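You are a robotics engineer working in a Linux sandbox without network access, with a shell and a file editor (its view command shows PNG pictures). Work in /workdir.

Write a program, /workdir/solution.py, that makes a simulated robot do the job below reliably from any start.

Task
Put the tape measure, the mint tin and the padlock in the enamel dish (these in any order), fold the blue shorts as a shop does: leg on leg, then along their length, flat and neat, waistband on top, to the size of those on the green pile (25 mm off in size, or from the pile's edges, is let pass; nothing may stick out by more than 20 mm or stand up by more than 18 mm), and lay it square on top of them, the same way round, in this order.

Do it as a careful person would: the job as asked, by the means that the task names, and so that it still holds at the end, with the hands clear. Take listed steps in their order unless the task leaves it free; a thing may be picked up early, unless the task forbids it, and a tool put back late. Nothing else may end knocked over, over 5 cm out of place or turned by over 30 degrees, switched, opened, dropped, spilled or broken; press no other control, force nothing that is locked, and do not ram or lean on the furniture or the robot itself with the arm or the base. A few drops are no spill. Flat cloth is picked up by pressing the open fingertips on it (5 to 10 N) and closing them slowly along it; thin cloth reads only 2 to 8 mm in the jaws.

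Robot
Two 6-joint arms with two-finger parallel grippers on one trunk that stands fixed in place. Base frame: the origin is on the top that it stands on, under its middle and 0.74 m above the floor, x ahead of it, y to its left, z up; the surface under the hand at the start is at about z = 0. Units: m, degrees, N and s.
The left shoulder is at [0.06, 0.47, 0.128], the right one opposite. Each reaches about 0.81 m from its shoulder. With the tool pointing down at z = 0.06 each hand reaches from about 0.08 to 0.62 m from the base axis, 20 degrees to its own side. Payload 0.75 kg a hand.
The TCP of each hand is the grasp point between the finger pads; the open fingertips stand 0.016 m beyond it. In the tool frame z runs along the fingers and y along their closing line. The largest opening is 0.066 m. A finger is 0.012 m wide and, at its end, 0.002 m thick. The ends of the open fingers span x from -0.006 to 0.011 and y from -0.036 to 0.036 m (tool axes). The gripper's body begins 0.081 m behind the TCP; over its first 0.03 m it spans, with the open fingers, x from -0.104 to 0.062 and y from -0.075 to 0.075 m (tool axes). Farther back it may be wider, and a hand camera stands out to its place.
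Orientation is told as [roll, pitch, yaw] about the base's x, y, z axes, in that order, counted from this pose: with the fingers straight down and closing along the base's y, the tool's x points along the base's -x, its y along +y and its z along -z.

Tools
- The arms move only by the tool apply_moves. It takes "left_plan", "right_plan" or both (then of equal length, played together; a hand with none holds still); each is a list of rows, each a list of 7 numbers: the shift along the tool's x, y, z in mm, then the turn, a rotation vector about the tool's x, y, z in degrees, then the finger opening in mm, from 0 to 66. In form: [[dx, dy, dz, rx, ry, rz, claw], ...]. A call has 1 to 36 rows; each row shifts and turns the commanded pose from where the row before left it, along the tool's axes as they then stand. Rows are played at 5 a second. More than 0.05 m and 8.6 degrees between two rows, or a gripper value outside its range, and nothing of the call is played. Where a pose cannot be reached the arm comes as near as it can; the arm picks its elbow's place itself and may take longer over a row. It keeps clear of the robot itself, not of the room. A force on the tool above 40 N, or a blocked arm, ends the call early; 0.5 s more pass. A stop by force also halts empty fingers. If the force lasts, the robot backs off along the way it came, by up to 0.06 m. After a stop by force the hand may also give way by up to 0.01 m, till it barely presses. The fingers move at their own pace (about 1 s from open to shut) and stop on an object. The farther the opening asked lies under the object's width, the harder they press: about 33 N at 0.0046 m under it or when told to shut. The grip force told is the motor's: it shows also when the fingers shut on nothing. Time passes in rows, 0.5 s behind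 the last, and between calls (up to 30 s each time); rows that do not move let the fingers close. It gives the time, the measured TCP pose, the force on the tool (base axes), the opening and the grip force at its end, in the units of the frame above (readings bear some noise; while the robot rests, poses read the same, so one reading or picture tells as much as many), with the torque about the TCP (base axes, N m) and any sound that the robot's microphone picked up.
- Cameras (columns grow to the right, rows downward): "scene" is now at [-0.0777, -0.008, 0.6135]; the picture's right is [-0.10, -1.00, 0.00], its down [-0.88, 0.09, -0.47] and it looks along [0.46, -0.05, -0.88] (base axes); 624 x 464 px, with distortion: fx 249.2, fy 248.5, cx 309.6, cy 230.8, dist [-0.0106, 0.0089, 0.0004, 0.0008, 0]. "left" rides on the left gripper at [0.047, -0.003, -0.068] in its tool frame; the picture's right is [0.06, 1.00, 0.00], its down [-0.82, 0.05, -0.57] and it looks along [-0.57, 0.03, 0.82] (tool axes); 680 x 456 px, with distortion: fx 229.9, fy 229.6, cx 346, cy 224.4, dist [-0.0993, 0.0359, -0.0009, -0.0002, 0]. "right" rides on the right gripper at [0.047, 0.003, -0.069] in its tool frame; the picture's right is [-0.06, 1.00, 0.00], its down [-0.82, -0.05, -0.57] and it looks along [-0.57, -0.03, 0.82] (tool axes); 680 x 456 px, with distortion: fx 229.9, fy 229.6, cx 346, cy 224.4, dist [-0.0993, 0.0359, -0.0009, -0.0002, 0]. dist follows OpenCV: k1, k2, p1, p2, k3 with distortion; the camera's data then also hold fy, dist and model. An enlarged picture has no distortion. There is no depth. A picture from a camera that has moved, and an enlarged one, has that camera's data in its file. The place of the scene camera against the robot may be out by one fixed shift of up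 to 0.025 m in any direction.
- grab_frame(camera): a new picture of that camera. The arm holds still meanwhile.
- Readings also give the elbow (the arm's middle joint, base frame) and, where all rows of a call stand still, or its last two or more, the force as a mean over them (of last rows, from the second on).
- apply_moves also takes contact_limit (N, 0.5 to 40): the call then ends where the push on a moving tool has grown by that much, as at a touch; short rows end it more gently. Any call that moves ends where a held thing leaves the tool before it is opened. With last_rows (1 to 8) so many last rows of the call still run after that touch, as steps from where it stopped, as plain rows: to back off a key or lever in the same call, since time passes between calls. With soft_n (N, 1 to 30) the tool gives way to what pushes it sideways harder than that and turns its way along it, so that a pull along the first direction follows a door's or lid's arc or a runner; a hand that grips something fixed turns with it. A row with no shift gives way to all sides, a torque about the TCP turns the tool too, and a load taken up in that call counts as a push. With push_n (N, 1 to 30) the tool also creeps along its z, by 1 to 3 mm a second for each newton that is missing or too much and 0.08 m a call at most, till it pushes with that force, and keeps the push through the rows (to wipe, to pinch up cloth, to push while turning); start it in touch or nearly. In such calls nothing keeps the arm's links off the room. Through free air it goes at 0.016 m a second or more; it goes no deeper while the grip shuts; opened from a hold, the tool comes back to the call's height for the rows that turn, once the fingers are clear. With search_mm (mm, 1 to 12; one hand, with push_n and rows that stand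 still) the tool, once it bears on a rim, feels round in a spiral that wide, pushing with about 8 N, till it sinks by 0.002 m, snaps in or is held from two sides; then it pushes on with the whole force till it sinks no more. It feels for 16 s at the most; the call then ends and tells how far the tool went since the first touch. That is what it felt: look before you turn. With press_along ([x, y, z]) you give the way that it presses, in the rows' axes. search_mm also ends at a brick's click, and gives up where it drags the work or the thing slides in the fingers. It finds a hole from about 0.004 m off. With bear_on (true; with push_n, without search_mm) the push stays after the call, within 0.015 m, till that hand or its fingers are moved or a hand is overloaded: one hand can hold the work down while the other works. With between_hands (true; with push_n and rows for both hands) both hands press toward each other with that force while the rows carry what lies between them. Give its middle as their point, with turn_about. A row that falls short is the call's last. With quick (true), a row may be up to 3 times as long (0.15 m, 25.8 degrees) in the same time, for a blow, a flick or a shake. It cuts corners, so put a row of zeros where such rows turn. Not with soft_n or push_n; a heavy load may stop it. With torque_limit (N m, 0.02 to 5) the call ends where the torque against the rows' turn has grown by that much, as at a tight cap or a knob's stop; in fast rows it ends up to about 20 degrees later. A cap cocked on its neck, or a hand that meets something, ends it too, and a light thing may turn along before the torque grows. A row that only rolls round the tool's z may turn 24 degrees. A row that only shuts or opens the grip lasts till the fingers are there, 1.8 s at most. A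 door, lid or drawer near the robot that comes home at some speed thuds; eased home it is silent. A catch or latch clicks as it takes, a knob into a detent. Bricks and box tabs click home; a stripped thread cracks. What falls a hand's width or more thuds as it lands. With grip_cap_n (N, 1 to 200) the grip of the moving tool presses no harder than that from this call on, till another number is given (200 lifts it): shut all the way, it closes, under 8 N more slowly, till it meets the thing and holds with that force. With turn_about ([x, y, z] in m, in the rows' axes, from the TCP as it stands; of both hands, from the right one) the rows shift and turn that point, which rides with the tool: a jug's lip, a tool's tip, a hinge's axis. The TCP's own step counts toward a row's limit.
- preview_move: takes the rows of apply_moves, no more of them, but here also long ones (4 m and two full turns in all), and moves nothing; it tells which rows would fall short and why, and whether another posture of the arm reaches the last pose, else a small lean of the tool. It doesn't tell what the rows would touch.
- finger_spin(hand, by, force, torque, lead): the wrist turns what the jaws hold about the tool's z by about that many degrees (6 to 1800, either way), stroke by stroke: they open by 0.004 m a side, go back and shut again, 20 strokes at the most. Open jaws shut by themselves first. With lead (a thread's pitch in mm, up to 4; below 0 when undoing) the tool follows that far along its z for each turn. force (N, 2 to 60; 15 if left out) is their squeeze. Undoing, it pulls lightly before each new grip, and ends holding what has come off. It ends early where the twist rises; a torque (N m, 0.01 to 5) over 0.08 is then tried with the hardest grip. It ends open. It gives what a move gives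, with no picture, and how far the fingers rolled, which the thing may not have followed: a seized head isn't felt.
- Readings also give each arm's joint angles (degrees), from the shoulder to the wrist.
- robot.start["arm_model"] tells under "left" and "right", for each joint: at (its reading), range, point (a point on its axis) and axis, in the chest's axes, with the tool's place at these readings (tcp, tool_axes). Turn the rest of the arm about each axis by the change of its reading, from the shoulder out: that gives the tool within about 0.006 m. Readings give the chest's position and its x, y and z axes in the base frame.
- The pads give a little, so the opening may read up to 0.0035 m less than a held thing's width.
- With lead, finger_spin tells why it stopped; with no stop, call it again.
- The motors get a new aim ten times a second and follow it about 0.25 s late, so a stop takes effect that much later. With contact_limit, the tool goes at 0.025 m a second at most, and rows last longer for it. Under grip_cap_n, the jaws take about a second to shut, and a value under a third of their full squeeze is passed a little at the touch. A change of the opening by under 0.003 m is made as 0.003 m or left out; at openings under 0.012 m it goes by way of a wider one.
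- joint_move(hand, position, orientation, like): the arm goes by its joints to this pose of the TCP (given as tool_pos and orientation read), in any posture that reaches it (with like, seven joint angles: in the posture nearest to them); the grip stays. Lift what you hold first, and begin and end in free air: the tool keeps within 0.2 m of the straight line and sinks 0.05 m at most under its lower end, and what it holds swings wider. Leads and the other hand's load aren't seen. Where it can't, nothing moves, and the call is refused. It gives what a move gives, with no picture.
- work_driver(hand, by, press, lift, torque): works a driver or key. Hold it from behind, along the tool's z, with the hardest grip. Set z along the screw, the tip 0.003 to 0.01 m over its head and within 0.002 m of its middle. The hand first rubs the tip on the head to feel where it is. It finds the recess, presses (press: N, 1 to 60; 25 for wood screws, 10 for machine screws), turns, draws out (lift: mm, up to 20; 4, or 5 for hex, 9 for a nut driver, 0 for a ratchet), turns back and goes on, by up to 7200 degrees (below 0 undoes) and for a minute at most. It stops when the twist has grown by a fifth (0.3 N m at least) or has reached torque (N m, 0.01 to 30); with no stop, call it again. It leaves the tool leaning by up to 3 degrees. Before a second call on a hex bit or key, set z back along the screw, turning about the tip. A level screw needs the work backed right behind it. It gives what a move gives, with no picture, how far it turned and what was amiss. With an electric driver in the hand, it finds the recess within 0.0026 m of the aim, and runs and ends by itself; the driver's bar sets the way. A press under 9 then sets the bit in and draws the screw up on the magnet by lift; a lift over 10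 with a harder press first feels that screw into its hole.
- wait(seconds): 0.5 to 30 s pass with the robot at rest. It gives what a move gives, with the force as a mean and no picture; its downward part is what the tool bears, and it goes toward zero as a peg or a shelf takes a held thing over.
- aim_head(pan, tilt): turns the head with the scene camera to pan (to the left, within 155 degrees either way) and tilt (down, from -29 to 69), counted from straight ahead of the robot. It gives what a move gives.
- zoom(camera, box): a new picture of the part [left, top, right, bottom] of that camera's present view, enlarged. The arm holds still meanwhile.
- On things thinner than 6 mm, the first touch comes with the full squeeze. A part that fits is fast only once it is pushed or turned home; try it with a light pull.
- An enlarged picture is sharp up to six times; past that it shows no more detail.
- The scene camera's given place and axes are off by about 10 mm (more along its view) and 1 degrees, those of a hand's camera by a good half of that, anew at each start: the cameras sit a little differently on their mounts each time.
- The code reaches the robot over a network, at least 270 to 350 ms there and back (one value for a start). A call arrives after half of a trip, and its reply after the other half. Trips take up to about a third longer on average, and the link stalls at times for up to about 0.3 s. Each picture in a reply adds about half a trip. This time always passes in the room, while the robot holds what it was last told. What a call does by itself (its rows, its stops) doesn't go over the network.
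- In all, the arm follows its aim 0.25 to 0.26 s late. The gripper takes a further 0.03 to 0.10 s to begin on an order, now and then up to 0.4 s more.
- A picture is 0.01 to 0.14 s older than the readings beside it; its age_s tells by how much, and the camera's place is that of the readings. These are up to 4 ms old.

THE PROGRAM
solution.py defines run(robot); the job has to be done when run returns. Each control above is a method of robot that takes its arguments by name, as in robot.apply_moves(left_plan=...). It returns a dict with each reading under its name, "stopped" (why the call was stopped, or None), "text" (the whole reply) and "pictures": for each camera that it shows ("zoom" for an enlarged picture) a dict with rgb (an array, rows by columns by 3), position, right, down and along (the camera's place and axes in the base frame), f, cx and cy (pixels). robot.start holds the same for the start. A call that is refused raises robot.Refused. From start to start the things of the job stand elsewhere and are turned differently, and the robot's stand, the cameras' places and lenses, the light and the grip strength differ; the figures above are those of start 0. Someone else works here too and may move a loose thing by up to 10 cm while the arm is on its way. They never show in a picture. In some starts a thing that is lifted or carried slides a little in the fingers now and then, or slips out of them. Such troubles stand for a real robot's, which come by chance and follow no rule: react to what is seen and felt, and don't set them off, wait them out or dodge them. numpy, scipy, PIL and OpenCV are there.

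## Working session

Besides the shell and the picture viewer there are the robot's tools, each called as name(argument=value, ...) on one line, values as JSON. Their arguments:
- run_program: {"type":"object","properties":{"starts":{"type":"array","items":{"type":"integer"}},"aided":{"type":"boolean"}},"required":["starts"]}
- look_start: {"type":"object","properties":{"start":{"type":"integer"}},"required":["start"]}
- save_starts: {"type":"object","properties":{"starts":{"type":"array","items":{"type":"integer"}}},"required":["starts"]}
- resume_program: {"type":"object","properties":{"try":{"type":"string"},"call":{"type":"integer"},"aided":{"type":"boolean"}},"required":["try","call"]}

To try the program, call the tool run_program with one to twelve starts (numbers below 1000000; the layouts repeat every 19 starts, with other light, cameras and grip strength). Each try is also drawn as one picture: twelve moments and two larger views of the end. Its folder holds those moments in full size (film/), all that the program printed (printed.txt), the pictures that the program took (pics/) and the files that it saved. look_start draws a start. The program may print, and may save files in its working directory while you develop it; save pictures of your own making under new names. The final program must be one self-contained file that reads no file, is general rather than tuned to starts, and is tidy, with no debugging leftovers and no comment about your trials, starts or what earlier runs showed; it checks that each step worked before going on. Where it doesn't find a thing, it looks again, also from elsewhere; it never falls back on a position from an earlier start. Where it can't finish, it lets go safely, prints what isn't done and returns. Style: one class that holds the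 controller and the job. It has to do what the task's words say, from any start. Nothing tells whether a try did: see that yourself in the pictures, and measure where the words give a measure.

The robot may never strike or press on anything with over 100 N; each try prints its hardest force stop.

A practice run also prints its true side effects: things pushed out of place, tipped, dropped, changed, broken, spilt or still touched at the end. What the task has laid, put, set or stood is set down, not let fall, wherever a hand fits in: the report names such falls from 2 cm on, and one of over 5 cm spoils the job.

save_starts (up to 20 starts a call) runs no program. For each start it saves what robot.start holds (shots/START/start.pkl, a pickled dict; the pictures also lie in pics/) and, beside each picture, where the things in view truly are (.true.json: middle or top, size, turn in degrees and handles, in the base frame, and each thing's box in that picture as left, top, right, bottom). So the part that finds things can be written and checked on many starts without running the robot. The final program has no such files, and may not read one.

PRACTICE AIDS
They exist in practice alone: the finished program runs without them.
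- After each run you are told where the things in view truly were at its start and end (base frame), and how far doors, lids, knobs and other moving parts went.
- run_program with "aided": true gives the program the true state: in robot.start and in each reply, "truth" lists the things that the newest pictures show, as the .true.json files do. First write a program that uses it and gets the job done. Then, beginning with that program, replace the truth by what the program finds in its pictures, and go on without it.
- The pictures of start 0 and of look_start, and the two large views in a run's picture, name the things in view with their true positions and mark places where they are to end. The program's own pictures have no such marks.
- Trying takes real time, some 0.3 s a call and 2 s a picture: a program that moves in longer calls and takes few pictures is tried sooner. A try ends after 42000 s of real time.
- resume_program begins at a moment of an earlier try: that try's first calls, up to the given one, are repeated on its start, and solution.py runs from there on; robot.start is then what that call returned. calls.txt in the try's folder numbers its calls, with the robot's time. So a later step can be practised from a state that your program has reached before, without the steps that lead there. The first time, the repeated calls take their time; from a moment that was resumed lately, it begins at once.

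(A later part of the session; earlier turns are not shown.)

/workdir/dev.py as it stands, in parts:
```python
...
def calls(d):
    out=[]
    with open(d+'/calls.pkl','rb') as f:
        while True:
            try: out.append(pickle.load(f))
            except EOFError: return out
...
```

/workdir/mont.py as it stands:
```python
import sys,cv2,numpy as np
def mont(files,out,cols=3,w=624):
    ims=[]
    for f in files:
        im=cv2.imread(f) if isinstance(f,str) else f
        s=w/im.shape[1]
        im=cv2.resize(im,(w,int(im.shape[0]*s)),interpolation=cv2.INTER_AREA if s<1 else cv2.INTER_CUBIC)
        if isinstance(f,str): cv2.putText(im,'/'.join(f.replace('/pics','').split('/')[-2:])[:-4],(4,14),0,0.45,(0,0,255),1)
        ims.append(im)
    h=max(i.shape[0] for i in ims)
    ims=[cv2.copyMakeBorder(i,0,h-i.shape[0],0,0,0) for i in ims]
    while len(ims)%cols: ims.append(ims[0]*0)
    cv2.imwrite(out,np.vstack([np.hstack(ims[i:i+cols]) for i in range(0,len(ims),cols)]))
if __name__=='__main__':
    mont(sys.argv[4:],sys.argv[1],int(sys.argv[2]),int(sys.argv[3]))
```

```bash
cd /workdir; cat dev.py; cat sol035.py; cat brief.sh; ls runs; nproc; free -m; ps aux --sort=-%cpu | head -5
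```

```text
"""dev wrapper: logs calls, truth and method results"""
import sys, time, pickle, numpy as np, functools, traceback, os
np.set_printoptions(precision=4,suppress=True,linewidth=220,legacy='1.25')
from job import *
class Spy:
    def __init__(s,robot):
        s._r=robot; s.Refused=robot.Refused; s.start=robot.start; s.t0=time.time(); s.n=0; s.truth={}; s.f=open('calls.pkl','wb'); s.job=None; s.t=0
        s._truth(s.start)
    def _truth(s,r):
        for t in r.get('truth',[]):
            if t['name']!='folded green shorts' or t['centre'][2]>.016: s.truth[t['name']]=t
    def __getattr__(s,name):
        def call(**kw):
            r=getattr(s._r,name)(**kw); s.n+=1; s._truth(r); s.t=r.get('time',s.t)
            pics=sorted(p for p in os.listdir('pics') if p.endswith('png')) if r['pictures'] else []
            pickle.dump(dict(n=s.n,name=name,kw=kw,reply={k:v for k,v in r.items() if k!='pictures'},aim=dict(s.job.aim),state={k:v for k,v in vars(s.job).items() if k not in("robot","reading","overview")},pic=pics[-1] if pics else None,cam=s.job.camera_error),s.f); s.f.flush()
            who=[f.name for f in traceback.extract_stack() if f.filename.endswith(('job.py','solution.py')) and f.name not in('move','play','step','look','frame')][-1]
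            if name=='apply_moves':
                for h in HANDS:
                    if h+'_plan' in kw:
                        p=np.array(r[h+'_tool_pos'])
                        log(f"#{s.n} {r['time']:.1f}|{time.time()-s.t0:.0f} {who} {h[0]} p={np.round(p,3)} e={np.round((p-s.job.aim[h][0])*1000)} F={r[h+'_contact_force']} w={r[h+'_grip_width']*1000:.1f}",r['stopped'] or '')
            elif pics:
                t=s.truth.get('blue shorts'); s.pic=pics[-1]
                log(f"#{s.n} {who} {pics[-1]}",(t['own_corners'],t['neck'],t['lies_open'],t['top_z']) if t and t['top_z']!=.089 else '')
            return r
        return call
LOG=None
def log(*a):
    global LOG
    LOG=LOG or open('log.txt','w'); print(*a,file=LOG,flush=True)
def trace(cls,*names):
    for n in names:
        def w(f,n=n):
            @functools.wraps(f)
            def g(self,*a,**k):
                r=f(self,*a,**k); log('  >',n,[x for x in a if isinstance(x,str)],str(r)[:300].replace('\n',' ')); return r
            return g
        setattr(cls,n,w(getattr(cls,n)))
def make(cls,robot):
    spy=Spy(robot); j=cls(spy); spy.job=j; j.start_no=int(os.getcwd().split('start')[-1].split('_')[0]); return j
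def calls(d):
    out=[]
    with open(d+'/calls.pkl','rb') as f:
        while True:
            try: out.append(pickle.load(f))
            except EOFError: return out
def resume(cls,robot,d,n):
    j=make(cls,robot); j.robot.n=n; c=[c for c in calls('/workdir/runs/'+d) if c['n']==n][0]
    vars(j).update(c['state'])
    if c['name']=='joint_move': h=c['kw']['hand']; j.aim[h]=j.rest_pose(h)
    j.overview=j.frame('scene'); return j
import sys; sys.path.insert(0,'/workdir')
from dev import *
import job
STARTS=[115,116,117,120,121,122,125,126,127,129,130,132]
RELAND=(117,122,129); REDO=(121,127)
class Stop(Exception): pass
class Dev(Job):
    def overhang(s):
        o=super().overhang(); held=s.holds('left'); log('== overhang','held' if held else 'free',o)
        if held and s.reland: s.reland=0; return np.array([o[0],(o[1]-o[3])/2+.02,0,(o[3]-o[1])/2+.02])
        return o
    def fold_across(s,e,p):
        log('== strip',p,round(fit_shape(e,LEG_ON_LEG)[1],3),'pile',s.pile); super().fold_across(e,p)
    def stack(s):
        ok=super().stack(); log('== accepted',ok)
        if s.redo: s.redo=0; return False
        return ok
    def survey(s,whole=False):
        e=super().survey(whole)
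        if not whole: log('  area %.2f flat %.3f strip %.3f'%(area(e)/area(FLAT),fit_shape(e,FLAT)[1],fit_shape(e,LEG_ON_LEG)[1]))
        return e
    def spread(s,*a,**k):
        if time.time()-s.robot.t0>7800: raise Stop('time')
        super().spread(*a,**k); log('  hold',s.last_hold,[t for _,t in s.laid])
    def shake_out(s,e):
        log('  hold SHAKE'); super().shake_out(e)
    def hang(s):
        d=super().hang(); log('  span %.3f drop %.2f'%(s.span(),d)); return d
    def let_go(s):
        if sys.exc_info()[1]: log('  setback',sys.exc_info()[1])
        super().let_go()
trace(Dev,'find_waistband','wide_grips','end_grips','corner_grips','seam_ends','plan_push','side_lane','front_sign','push_pile')
def run(robot):
    j=make(Dev,robot); j.reland=j.start_no in RELAND; j.redo=j.start_no in REDO
    try:
        try: j.run()
        except Stop as e: log('STOP',e); print('STOP',e); j.check_dish()
    except Exception: log(traceback.format_exc()); print(traceback.format_exc()[-300:])
for d in runs/$1_*; do echo "== ${d##*start} $(grep variant $d/log.txt) $(grep -oE '^#[0-9]+ [0-9.]+\|[0-9]+' $d/log.txt | tail -1)"; awk '/^#[0-9]+ survey .*zoom/{n=$1} /^  area/{printf "| %s a%s f%s ",n,$2,$4} /^  span/{printf "s%s d%s ",$2,$4} /^  hold/{printf "%s ",$2} /^  setback/{printf "!%s-%s ",$3,$4} /> front_sign/{printf "front%.3f ",$4} /^== accepted/{printf " ACC %s ",$3} /> slide_pile/{printf "pile%.3f ",$4} /== overhang/{sub(/== overhang/,""); printf "%s",$0}' $d/log.txt | sed 's/0\././g'; echo; done
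002_start0
003_start0
004_start0
004_start13
004_start4
004_start6
005_start0
005_start1
005_start10
005_start11
005_start13
005_start17
005_start18
005_start3
005_start4
005_start5
005_start6
005_start7
006_start1
006_start10
006_start13
006_start15
006_start18
006_start2
006_start7
006_start9
007_start1
007_start10
007_start11
007_start13
007_start14
007_start15
007_start16
007_start18
007_start2
007_start4
007_start7
007_start9
008_start9
009_start9
010_start4
011_start19
011_start20
011_start23
011_start24
011_start26
011_start27
011_start28
011_start29
011_start31
011_start32
011_start33
011_start35
012_start38
012_start39
012_start42
012_start43
012_start45
012_start46
012_start47
012_start48
012_start50
012_start51
012_start52
012_start54
013_start43
013_start45
013_start48
013_start51
014_start18
014_start52
015_start57
015_start58
015_start59
015_start61
015_start62
015_start64
015_start66
015_start67
015_start68
015_start69
015_start71
015_start75
016_start62
017_start62
018_start62
019_start62
020_start62
021_start62
022_start62
023_start62
024_start62
025_start0
025_start10
025_start18
025_start4
025_start5
025_start7
026_start0
026_start10
026_start18
026_start4
026_start5
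026_start7
027_start62
028_start62
029_start62
030_start62
031_start62
032_start62
033_start76
033_start77
033_start78
033_start79
033_start80
033_start82
033_start83
033_start84
033_start86
033_start88
033_start90
033_start91
034_start100
034_start101
034_start103
034_start104
034_start106
034_start108
034_start112
034_start95
034_start96
034_start97
034_start98
034_start99
035_start115
035_start116
035_start117
035_start120
035_start121
035_start122
035_start125
035_start126
035_start127
035_start129
035_start130
035_start132
2
               total        used        free      shared  buff/cache   available
Mem:            3984         355        3508          13         346        3628
Swap:              0           0           0
USER       PID %CPU %MEM    VSZ   RSS TTY      STAT START   TIME COMMAND
root      2824  0.3  0.0      0     0 ?        I    15:13   0:27 [kdamond.0]
root         1  0.2  0.3  65016 13112 ?        S<Ll 14:20   0:31 /process_api --firecracker-init --addr 0.0.0.0:2024 --max-ws-buffer-size 32768 --block-local-connections --log-vsock-port 5002 --control-vsock-port 5001 --listen-vsock-port 2024 --tcp-readiness-only --auth-required
root       309  0.0  0.0      0     0 ?        I    14:20   0:01 [kworker/0:2-events]
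```

```bash
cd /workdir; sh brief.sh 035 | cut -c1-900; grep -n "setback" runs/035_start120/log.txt
```

```text
== 115  #357 722.6|3854
| #77 a.22 f.255 s.346 d.42 any | #91 a.46 f.165 s.499 d.42 waist | #107 a.54 f.174 s.527 d.39 legs | #121 a.64 f.156 s.346 d.47 waist | #142 a.96 f.014 front.032 | #157 a.48 f.254 | #170 a.48 f.244 !fingers-came | #181 a.48 f.252 | #184 a.48 f.252  held [ .0055  .1212  .013  -.0027] held [.0139 .0569 .0136 .0062] held [.0091 .0512 .0204 .004 ] held [-.0082  .0528  .0244  .0033] free [-.0073  .0528  .0128  .0023] ACC False | #222 a.36 f.223 !do-not | #232 a.37 f.224 SHAKE any | #251 a.35 f.272 s.347 d.47 legs | #266 a.51 f.174 s.534 d.45 legs | #282 a.63 f.180 s.332 d.47 waist | #304 a.93 f.020 front.034 | #319 a.48 f.249 | #332 a.48 f.249  held [.0059 .0081 .0296 .0083] free [.0058 .0082 .0145 .0067] ACC True 
== 116  #173 315.5|1721
| #77 a.22 f.233 s.343 d.38 any | #93 a.46 f.228 s.324 d.47 waist | #113 a.94 f.032 front.029 | #128 a.49 f.260 | #141 a.50 f.260  held [ .011  -.0158  .0154  .0251] held [-.0051 -.0024  .0204  .0135] free [-.0047  .0027  .0112  .0085] ACC True 
== 117  #192 345.2|1700
| #91 a.22 f.251 s.219 d.45 any | #103 a.49 f.197 s.289 d.47 waist | #123 a.92 f.032 front.016 | #140 a.48 f.261 | #153 a.48 f.262  held [ .0015  .0136 -.0072 -.0043] held [-.0015  .0043  .0009 -.0136] free [-.004   .0049 -.0077 -.0161] ACC True 
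== 120  #139 228.2|1137
| #77 a.22 f.229 s.217 d.43 any | #91 a.44 f.208 s.334 d.28 legs | #106 a.48 f.194 s.295 d.47 !cloth-slipped !blue-shorts !blue-shorts 
== 121  #687 1086.5|4088
| #77 a.22 f.260 s.242 d.41 any | #89 a.46 f.205 s.520 d.35 legs | #106 a.61 f.154 s.356 d.47 waist | #128 a.95 f.014 front.032 | #143 a.50 f.246 | #151 a.50 f.247  held [.0078 .0024 .0083 .0257] held [.0097 .0199 .0129 .0134] held [.006  .0216 .0177 .0172] held [.0048 .0177 .0204 .0191] free [.0042 .0182 .0185 .0182] ACC False | #187 a.38 f.209 !do-not | #198 a.40 f.219 SHAKE !fingers-came | #214 a.41 f.220 SHAKE !fingers-came | #230 a.41 f.220 SHAKE !fingers-came | #246 a.41 f.220 SHAKE !fingers-came | #262 a.41 f.220 SHAKE !fingers-came | #278 a.41 f.221 SHAKE !fingers-came | #294 a.41 f.220 SHAKE !fingers-came | #310 a.41 f.220 SHAKE !fingers-came | #326 a.41 f.221 SHAKE !fingers-came | #342 a.41 f.221 SHAKE !fingers-came | #358 a.41 f.220 SHAKE !fingers-came | #374 a.41 f.221 SHAKE !fingers-came | #390 a.41 f.220 SHAKE !fingers-came | #406 a.41 f.221 SHAKE !fingers-came | #422 a.41 
== 122  #169 305.4|1690
| #73 a.21 f.261 s.241 d.42 any | #87 a.41 f.183 s.333 d.47 waist | #107 a.94 f.026 front.033 | #122 a.50 f.246 | #135 a.51 f.246  held [-.0003 -.0027  .0123  .0024] held [.005  .0037 .0119 .0005] free [ .0053  .0045  .0069 -.0005] ACC True 
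== 125  #216 394.0|2075
| #112 a.22 f.229 s.275 d.40 any | #129 a.41 f.221 s.384 d.47 waist | #151 a.95 f.019 front.027 | #166 a.52 f.246 | #179 a.52 f.247  held [.0029 .02   .0085 .0003] held [ .0023  .021   .0075 -.0024] held [.0023 .0084 .0092 .0042] free [.0013 .01   .0049 .0015] ACC True 
== 126  #301 580.0|3070
| #87 a.21 f.228 s.283 d.42 any | #100 a.36 f.235 s.316 d.30 legs | #115 a.46 f.230 s.387 d.34 legs | #130 a.48 f.179 s.515 d.34 legs | #146 a.62 f.156 s.340 d.47 waist | #168 a.59 f.129 s.567 d.45 legs | #182 a.56 f.169 SHAKE any | #199 a.33 f.287 s.322 d.43 legs | #213 a.57 f.156 s.515 d.45 legs | #230 a.62 f.159 s.342 d.47 waist | #252 a.95 f.015 front.032 | #267 a.50 f.246 | #280 a.50 f.247  held [-.0036 -.006   .0124 -.0011] free [-.0036 -.0056  .0026 -.0031] ACC True 
== 127  #652 1156.9|5682
| #77 a.22 f.259 s.497 d.35 any | #94 a.60 f.167 s.342 d.47 waist | #115 a.95 f.020 front.030 | #130 a.49 f.250 | #143 a.49 f.250  held [ .0022 -.0193  .0209  .0155] held [ .0081 -.0033  .0229  .0065] free [.0078 .0012 .0143 .0055] ACC True | #165 a.33 f.239 !do-not | #175 a.33 f.232 SHAKE !fingers-came | #194 a.36 f.226 SHAKE !fingers-came | #209 a.35 f.258 SHAKE !fingers-came | #224 a.35 f.236 SHAKE !cloth-slipped | #240 a.35 f.256 SHAKE !fingers-came | #255 a.35 f.258 SHAKE !fingers-came | #270 a.35 f.235 SHAKE !fingers-came | #285 a.35 f.259 SHAKE !fingers-came | #300 a.35 f.258 SHAKE !fingers-came | #315 a.35 f.233 SHAKE !fingers-came | #330 a.35 f.235 SHAKE !fingers-came | #345 a.35 f.259 SHAKE !fingers-came | #360 a.35 f.234 SHAKE !fingers-came | #375 a.35 f.258 SHAKE !fingers-came | #390 a.35 f.259 SHAKE !fingers-came | #405 a.35 f.259 SHAKE !fingers-came | #420 a.35 f.233 SHAKE 
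== 129  #174 334.1|1799
| #77 a.21 f.246 s.487 d.42 any | #92 a.57 f.157 s.336 d.47 waist | #114 a.95 f.021 front.032 | #129 a.51 f.249 | #142 a.51 f.249  held [-.0034 -.0022  .0008  .0005] held [-.0055  .0053 -.0011 -.0046] free [-.0075  .0057 -.0046 -.0039] ACC True 
== 130  #187 320.3|1689
| #90 a.21 f.255 s.300 d.37 any | #103 a.42 f.204 s.341 d.40 legs | #118 a.57 f.144 s.327 d.47 waist | #138 a.94 f.020 front.029 | #153 a.50 f.252 | #166 a.50 f.252  held [-.0074 -.0025  .0095 -.0057] free [-.0143  .0017  .009  -.0074] ACC True 
== 132  #204 359.7|1753
| #101 a.21 f.262 s.228 d.35 any | #113 a.38 f.221 s.303 d.41 legs | #128 a.54 f.147 s.335 d.47 waist | #148 a.95 f.024 front.030 | #165 a.50 f.253 | #178 a.50 f.253  held [ .0057  .0086 -.0004  .0039] free [ .0062  .0086 -.0042  .0041] ACC True 
148:  setback the cloth slipped
158:  setback the blue shorts were not found
169:  setback the blue shorts were not found
```

```bash
cd /workdir && tail -60 runs/035_start120/log.txt | cut -c1-210
```

```text
#96 151.0|740 pinch r p=[ 0.158 -0.073  0.023] e=[ 3.  3. -3.] F=[-2.0, 1.0, 8.9] w=6.1 
#97 154.8|792 carry l p=[0.393 0.191 0.522] e=[ 3. -4. -7.] F=[-2.2, 1.6, -6.3] w=4.0 
#97 154.8|792 carry r p=[ 0.398 -0.113  0.518] e=[  8.   4. -10.] F=[-3.5, -3.4, -7.0] w=5.5 
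#98 157.2|822 carry l p=[0.391 0.211 0.519] e=[  1.  16. -11.] F=[2.6, -3.3, 4.5] w=4.0 
#98 157.2|822 carry r p=[ 0.398 -0.132  0.509] e=[  7. -15. -19.] F=[4.1, 4.3, 4.7] w=5.5 
#99 hang 120_scene.png ([[0.48, -0.072, 0.367], [0.444, 0.155, 0.488], [0.418, 0.222, 0.329], [0.442, -0.066, 0.238]], [0.456, 0.112, 0.238], 0.18, 0.52)
  span 0.334 drop 0.28
  > side_lane [] -0.19
#100 163.1|892 carry l p=[0.183 0.212 0.031] e=[3. 5. 0.] F=[1.0, -1.9, 2.0] w=3.8 
#100 163.1|892 carry r p=[ 0.186 -0.135  0.034] e=[ 6. -8.  3.] F=[1.1, 1.5, 1.2] w=5.5 
#101 165.1|915 park l p=[0.18  0.215 0.12 ] e=[  0.   8. -10.] F=[-0.1, -0.5, -2.5] w=35.7 
#101 165.1|915 park r p=[ 0.184 -0.136  0.122] e=[ 4. -9. -8.] F=[0.0, 0.5, -1.8] w=35.5 
  hold legs [2, 2]
#104 find_pile 126_zoom.png ([[0.347, -0.098, 0.048], [0.237, 0.167, 0.014], [0.361, 0.227, 0.001], [0.447, -0.079, 0.02]], [0.447, 0.103, 0.003], 0.48, 0.058)
#105 survey 127_scene.png ([[0.347, -0.098, 0.048], [0.237, 0.167, 0.014], [0.361, 0.227, 0.001], [0.447, -0.079, 0.02]], [0.447, 0.103, 0.003], 0.48, 0.058)
#106 survey 128_zoom.png ([[0.347, -0.098, 0.048], [0.237, 0.167, 0.014], [0.361, 0.227, 0.001], [0.447, -0.079, 0.02]], [0.447, 0.103, 0.003], 0.48, 0.058)
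  area 0.48 flat 0.194 strip 0.083
#107 stitching_along 129_zoom.png ([[0.347, -0.098, 0.048], [0.237, 0.167, 0.014], [0.361, 0.227, 0.001], [0.447, -0.079, 0.02]], [0.447, 0.103, 0.003], 0.48, 0.058)
#108 stitching_along 130_zoom.png ([[0.347, -0.098, 0.048], [0.237, 0.167, 0.014], [0.361, 0.227, 0.001], [0.447, -0.079, 0.02]], [0.447, 0.103, 0.003], 0.48, 0.058)
#109 stitching_along 131_zoom.png ([[0.347, -0.098, 0.048], [0.237, 0.167, 0.014], [0.361, 0.227, 0.001], [0.447, -0.079, 0.02]], [0.447, 0.103, 0.003], 0.48, 0.058)
  > find_waistband [] [array([ 0.4587, -0.0497]), array([0.3857, 0.2355])]
  > end_grips [] {'left': Grip(point=array([0.3781, 0.2129]), yaw=-75.65205840511088, opening=46, side=-1.0, least=0.0003), 'right': Grip(point=array([ 0.4411, -0.0335]), yaw=104.34794159488908, opening=46, sid
#110 178.2|936 pinch l p=[0.377 0.222 0.023] e=[0. 3. 4.] F=[-2.3, 4.6, 12.2] w=44.3 
#110 178.2|936 pinch r p=[ 0.444 -0.041  0.02 ] e=[ 2. -3.  1.] F=[1.6, 0.2, 11.3] w=45.1 
#111 180.0|961 pinch l p=[0.368 0.218 0.024] e=[4. 2. 4.] F=[4.3, 0.0, 7.9] w=4.0 
#111 180.0|961 pinch r p=[ 0.434 -0.044  0.019] e=[ 4. -2. -0.] F=[5.2, 3.8, 7.4] w=2.9 
#112 183.4|994 carry l p=[0.393 0.174 0.523] e=[ 2. -3. -6.] F=[-3.6, 2.3, -6.2] w=2.5 
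#112 183.4|994 carry r p=[ 0.391 -0.094  0.519] e=[ 1.  5. -8.] F=[-3.4, -3.3, -5.1] w=2.7 
#113 185.8|1013 carry l p=[0.389 0.192 0.518] e=[ -2.  14. -11.] F=[4.0, -5.7, 3.7] w=2.5 
#113 185.8|1013 carry r p=[ 0.39  -0.111  0.508] e=[ -1. -12. -19.] F=[3.2, 5.6, 3.6] w=2.7 
#114 hang 137_scene.png ([[0.414, -0.171, 0.043], [0.37, 0.181, 0.028], [0.424, 0.178, 0.481], [0.421, -0.104, 0.486]], [0.408, 0.045, 0.508], 0.16, 0.51)
  span 0.295 drop 0.47
#115 191.1|1055 carry l p=[0.692 0.23  0.072] e=[-12.  -5. -11.] F=[-8.5, 1.0, -2.0] w=2.1 
#115 191.1|1055 carry r p=[ 0.69  -0.06   0.065] e=[-10.   0. -13.] F=[-7.5, -2.8, 0.0] w=2.7 
#116 193.8|1085 carry l p=[0.479 0.256 0.11 ] e=[161.  17. -86.] F=[-2.3, 2.0, -2.2] w=2.1 stopped in row 10 (right hand): the held thing left the tool; the commanded pose is now the measured one
#116 193.8|1085 carry r p=[ 0.482 -0.083  0.099] e=[163. -24. -97.] F=[-3.2, -4.5, -1.0] w=0.0 stopped in row 10 (right hand): the held thing left the tool; the commanded pose is now the measured one
  setback the cloth slipped
#117 195.6|1101 park l p=[0.481 0.256 0.122] e=[ 2.  1. -8.] F=[-1.0, -0.1, -1.1] w=35.9 
#117 195.6|1101 park r p=[ 0.486 -0.085  0.127] e=[ 3. -1. -3.] F=[-3.9, -3.2, -1.1] w=35.9 
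#120 find_pile 144_zoom.png ([[0.588, 0.167, -0.739], [0.606, 0.411, -0.738], [0.833, 0.229, -0.736], [0.701, -0.02, -0.734]], [0.807, 0.107, -0.738], 0.39, -0.683)
#121 survey 145_scene.png ([[0.588, 0.167, -0.739], [0.606, 0.411, -0.738], [0.833, 0.229, -0.736], [0.701, -0.02, -0.734]], [0.807, 0.107, -0.738], 0.39, -0.683)
#122 202.2|1110 park l p=[0.222 0.66  0.236] e=[ 2.  0. -5.] F=[2.3, 1.3, 1.4] w=35.9 
#122 202.2|1110 park r p=[ 0.302 -0.52   0.295] e=[ 2.  0. -5.] F=[1.6, -0.7, 1.5] w=35.9 
#125 survey 149_scene.png ([[0.588, 0.167, -0.739], [0.606, 0.411, -0.738], [0.833, 0.229, -0.736], [0.701, -0.02, -0.734]], [0.807, 0.107, -0.738], 0.39, -0.683)
#126 205.6|1114 park l p=[0.222 0.66  0.235] e=[ 2. -0. -5.] F=[1.8, 1.0, 1.2] w=35.9 
#126 205.6|1114 park r p=[ 0.302 -0.52   0.295] e=[ 2.  0. -5.] F=[2.3, -0.2, 1.2] w=35.9 
  setback the blue shorts were not found
#129 208.8|1117 park l p=[0.221 0.66  0.235] e=[ 1. -0. -5.] F=[1.7, 0.9, 0.3] w=35.9 
#129 208.8|1117 park r p=[ 0.302 -0.52   0.295] e=[ 2.  0. -5.] F=[1.8, 0.3, 1.2] w=35.9 
#132 find_pile 156_zoom.png ([[0.588, 0.167, -0.739], [0.606, 0.411, -0.738], [0.833, 0.229, -0.736], [0.701, -0.02, -0.734]], [0.807, 0.107, -0.738], 0.39, -0.683)
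  > plan_push [] Push(spot=array([0.1512, 0.3067]), square=-97, skew=0, length=0.099)
#133 217.2|1125 push_pile l p=[0.376 0.769 0.039] e=[-2.  3. 16.] F=[-6.6, -1.6, 23.8] w=64.7 
#134 219.8|1129 push_pile l p=[0.377 0.791 0.021] e=[-3. -0. -2.] F=[0.3, 1.0, 1.2] w=65.9 
#135 222.8|1132 push_pile l p=[0.366 0.674 0.039] e=[-6. -4. -6.] F=[-2.3, -1.8, -0.1] w=65.9 
#136 224.2|1133 park l p=[0.369 0.676 0.114] e=[ -3.  -1. -16.] F=[0.0, 0.0, -2.3] w=65.9 
  > push_pile [] True
#138 find_pile 163_zoom.png ([[0.588, 0.167, -0.739], [0.606, 0.411, -0.738], [0.833, 0.229, -0.736], [0.701, -0.02, -0.734]], [0.807, 0.107, -0.738], 0.39, -0.683)
  setback the blue shorts were not found
#139 228.2|1137 park l p=[0.222 0.66  0.235] e=[ 2. -0. -5.] F=[1.1, 2.0, 1.7] w=65.9 
#139 228.2|1137 park r p=[ 0.301 -0.52   0.295] e=[ 1.  0. -5.] F=[1.0, -0.6, 0.9] w=35.9 
```

```bash
cd /workdir && cat t_meas.py; python - <<'E'
import sys; sys.path.insert(0,'/workdir')
from dev import *
for s in (130,115,132):
    cs=calls('runs/035_start%d'%s)
    last=None
    for c in cs:
        for t in c['reply'].get('truth',[]):
            if t['name']=='blue shorts': last=(c['n'],t)
    print(last)
    if s==130:
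        for c in cs[::-1]:
            g=[t for t in c['reply'].get('truth',[]) if 'green' in t['name']]
            if g: print(g); break
E
```

```text
import sys,glob,re
from dev import *
for d in sorted(sum([glob.glob(f'runs/{a}_*') for a in sys.argv[1:]],[])):
    L=open(d+'/log.txt').read(); C={c['n']:c for c in calls(d)}
    for m in re.finditer(r'#(\d+) overhang.*\n(.*)',L):
        c=C[int(m[1])]; T=c['reply'].get('truth')
        if not T: continue
        b=[t for t in T if 'blue' in t['name']][0]; g=max([t for t in T if 'green' in t['name']],key=lambda t:t['centre'][2])
        pass
        P=(np.array(g['centre'][:2])-turned((.139,.1585),g['yaw']-90),g['yaw']-90); f=lambda p:(1000*within(np.array(p)[...,:2],P)).round().astype(int).tolist()
        e=c['state']['pile']; lo=np.array(f(b['corners']+b['own_corners']))
        print(d[5:8],d[14:],'top',b['top_z'],'box',lo.min(0),lo.max(0)-(278,317),'own',f(b['own_corners']),'mid',f(b['centre']),'est',f(placed((.139,.1585),e))-np.array([139,158]),round(e[1]-P[1]),m[2][11:])
(192, {'name': 'blue shorts', 'centre': [0.366, 0.494, 0.043], 'corners': [[0.473, 0.36, 0.045], [0.496, 0.618, 0.038], [0.303, 0.68, 0.042], [0.212, 0.38, 0.045]], 'top_z': 0.062, 'own_corners': [[0.301, 0.651, 0.033], [0.303, 0.68, 0.042], [0.232, 0.559, 0.048], [0.224, 0.544, 0.06]], 'lies_open': 0.3, 'neck': [0.216, 0.395, 0.037]})
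[{'name': 'folded green shorts', 'centre': [0.353, 0.523, 0.024], 'size': [0.317, 0.278, 0.016], 'yaw': 86.0, 'tilt': 0, 'foot_top_z': [0.016, 0.032]}, {'name': 'folded green shorts', 'centre': [0.361, 0.527, 0.008], 'size': [0.317, 0.278, 0.016], 'yaw': 84.0, 'tilt': 0, 'foot_top_z': [-0.003, 0.018]}]
(362, {'name': 'blue shorts', 'centre': [0.375, 0.439, 0.042], 'corners': [[0.273, 0.25, 0.045], [0.53, 0.357, 0.04], [0.435, 0.63, 0.038], [0.272, 0.59, 0.057]], 'top_z': 0.065, 'own_corners': [[0.297, 0.59, 0.033], [0.272, 0.59, 0.057], [0.205, 0.409, 0.04], [0.217, 0.424, 0.048]], 'lies_open': 0.32, 'neck': [0.268, 0.263, 0.053]})
(209, {'name': 'blue shorts', 'centre': [0.343, 0.439, 0.044], 'corners': [[0.223, 0.283, 0.038], [0.472, 0.31, 0.043], [0.465, 0.575, 0.045], [0.271, 0.615, 0.044]], 'top_z': 0.083, 'own_corners': [[0.285, 0.589, 0.033], [0.271, 0.615, 0.044], [0.193, 0.487, 0.034], [0.208, 0.433, 0.064]], 'lies_open': 0.32, 'neck': [0.218, 0.302, 0.035]})
```

```bash
cd /workdir && for s in 115 116 117 122 125 126 127 129 130 132; do echo -n "$s: "; grep -E "^#[0-9]+ (survey|overhang) .*zoom" runs/035_start$s/log.txt | awk '{n=$1; k=$2; v=$NF; gsub(/\)/,"",v); printf "%s%s=%s ", n, substr(k,1,1), v}' | cut -c1-260; echo; done; cat t_pk.py; cat t_corn.py
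```

```text
115: #77s=0.088 #91s=0.052 #107s=0.05 #121s=0.046 #142s=0.027 #148s=0.3 #157s=0.034 #170s=0.034 #181s=0.033 #184s=0.033 #196o=0.096 #202o=0.085 #208o=0.081 #214o=0.085 #220o=0.083 #222s=0.083 #232s=0.083 #251s=0.082 #266s=0.043 #282s=0.06 #304s=0.031 #310s=0.289 #3

116: #77s=0.085 #93s=0.064 #113s=0.035 #119s=0.264 #128s=0.029 #141s=0.029 #149o=0.072 #155o=0.07 #161o=0.07 

117: #91s=0.088 #103s=0.058 #123s=0.034 #131s=0.26 #140s=0.031 #153s=0.031 #163o=0.074 #169o=0.076 #175o=0.075 

122: #73s=088_zoom.png #87s=0.065 #107s=0.026 #113s=0.273 #122s=0.034 #135s=0.034 #145o=0.081 #151o=0.074 #157o=0.074 

125: #112s=132_zoom.png #129s=0.061 #151s=0.028 #157s=0.289 #166s=0.031 #179s=0.031 #191o=0.066 #197o=0.07 #203o=0.073 #209o=0.072 

126: #87s=0.088 #100s=0.075 #115s=0.064 #130s=0.061 #146s=0.05 #168s=0.189 #182s=0.045 #199s=0.083 #213s=0.072 #230s=0.046 #252s=0.027 #258s=0.28 #267s=0.03 #280s=0.03 #288o=0.069 #294o=0.068 

127: #77s=0.088 #94s=0.046 #115s=0.027 #121s=0.277 #130s=0.036 #143s=0.036 #151o=0.073 #157o=0.08 #163o=0.08 #165s=0.08 #175s=0.08 #194s=0.081 #209s=0.08 #224s=0.08 #240s=0.08 #255s=0.08 #270s=0.08 #285s=0.081 #300s=0.081 #315s=0.08 #330s=0.08 #345s=0.08 #360s=0.08

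129: #77s=0.086 #92s=0.054 #114s=0.027 #120s=0.279 #129s=0.037 #142s=0.037 #150o=0.073 #156o=0.076 #162o=0.074 

130: #90s=108_zoom.png #103s=0.07 #118s=0.054 #138s=0.029 #144s=0.28 #153s=0.028 #166s=0.028 #174o=0.074 #180o=0.062 

132: #101s=122_zoom.png #113s=0.082 #128s=0.053 #148s=0.028 #156s=0.281 #165s=0.035 #178s=0.035 #186o=0.083 #192o=0.083 

"""t_pk.py RUN MODE starts..: last flat / strip / packet, rectified"""
import re
from t_corn import *
ims=[]
for s in sys.argv[3:]:
    d=f'{sys.argv[1]}_start{s}'; L=open(f'runs/{d}/log.txt').read(); C={c['n']:c for c in calls('runs/'+d)}
    k=[m for m in re.finditer(r'#(\d+) overhang.*\n== overhang free',L)][-1]; n=int(k[1])
    ns=int(re.findall(r'#(\d+) survey.*\n  area.*\n== strip',L[:k.start()])[-1]); nf=int(re.findall(r'#(\d+) survey.*\n  area 0.9',L[:k.start()])[-1])
    for mode in sys.argv[2]:
        m={'f':nf,'s':ns,'p':n}[mode]; j,c,pic=state(d,m); t=[t for t in c['reply']['truth'] if 'blue' in t['name']][0]
        x0,x1,y0,y1,z={'f':(.06,.64,-.28,.42,.005),'s':(.08,.66,-.22,.2,.008),'p':(.13,.55,.11,.55,.05)}[mode]; res=(x1-x0)/440
        im=top(pic,x0,x1,y0,y1,res=res,z=z,gain=1.4,grid=0)[:440]; px=lambda p:(int((y1-p[1])/res),int((x1-p[0])/res))
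        if mode=='p': cv2.polylines(im,[np.array([px(p) for p in placed(FOLDED,j.pile)])],True,(0,255,0),1)
        for q,p in enumerate(t['own_corners']): cv2.circle(im,px(p),3,(0,255,255) if q%2==0 else (0,0,255),-1)
        cv2.putText(im,f"{s} {t['top_z']}",(4,20),0,.6,(0,0,255),2); ims.append(im)
rows=[];row=[]
for im in ims:
    if sum(i.shape[1] for i in row)+im.shape[1]>1990: rows.append(row); row=[]
    row.append(im)
rows.append(row); cv2.imwrite('v/a.png',np.vstack([cv2.copyMakeBorder(np.hstack(r),0,0,0,1990-sum(i.shape[1] for i in r),0) for r in rows]))
"""t_corn.py DIR#CALL[@z] ...: top views with the found outline, true corners and the pile template"""
import sys
from dev import *
from vw import loadpic,top
from mont import mont
def state(d,n):
    c=[c for c in calls('runs/'+d) if c['n']==n][0]; j=Job.__new__(Job); vars(j).update(c['state']); j.reading=c['reply']
    pic=loadpic('runs/'+d,c['pic'],c['cam']); j.overview=pic
    return j,c,pic
if __name__=='__main__':
  ims=[]
  for a in sys.argv[1:]:
    b,z=(a+'@0').split('@')[:2]; d,n=b.split('#'); j,c,pic=state(d,int(n)); edge=j.edge_in(pic)
    t=[t for t in c['reply'].get('truth',[]) if 'blue' in t['name']]
    y1=(edge[:,1].max()+edge[:,1].min())/2+.35
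    im=top(pic,.1,.65,y1-.7,y1,z=float(z),gain=1.3); px=lambda p:(int((y1-p[1])*1000),int((.65-p[0])*1000))
    cv2.polylines(im,[np.array([px(p) for p in placed(FOLDED,j.pile)])],True,(0,255,0),1)
    for p in (t[0]['corners'] if t else []): cv2.circle(im,px(p),5,(0,0,255),1)
    for p in (t[0]['own_corners']+[t[0]['neck']] if t else []): cv2.circle(im,px(p),3,(0,255,255),-1)
    cv2.putText(im,a,(4,40),0,.6,(0,0,255),2); ims.append(im)
  mont(ims,'v/a.png',min(len(ims),3),640)
```

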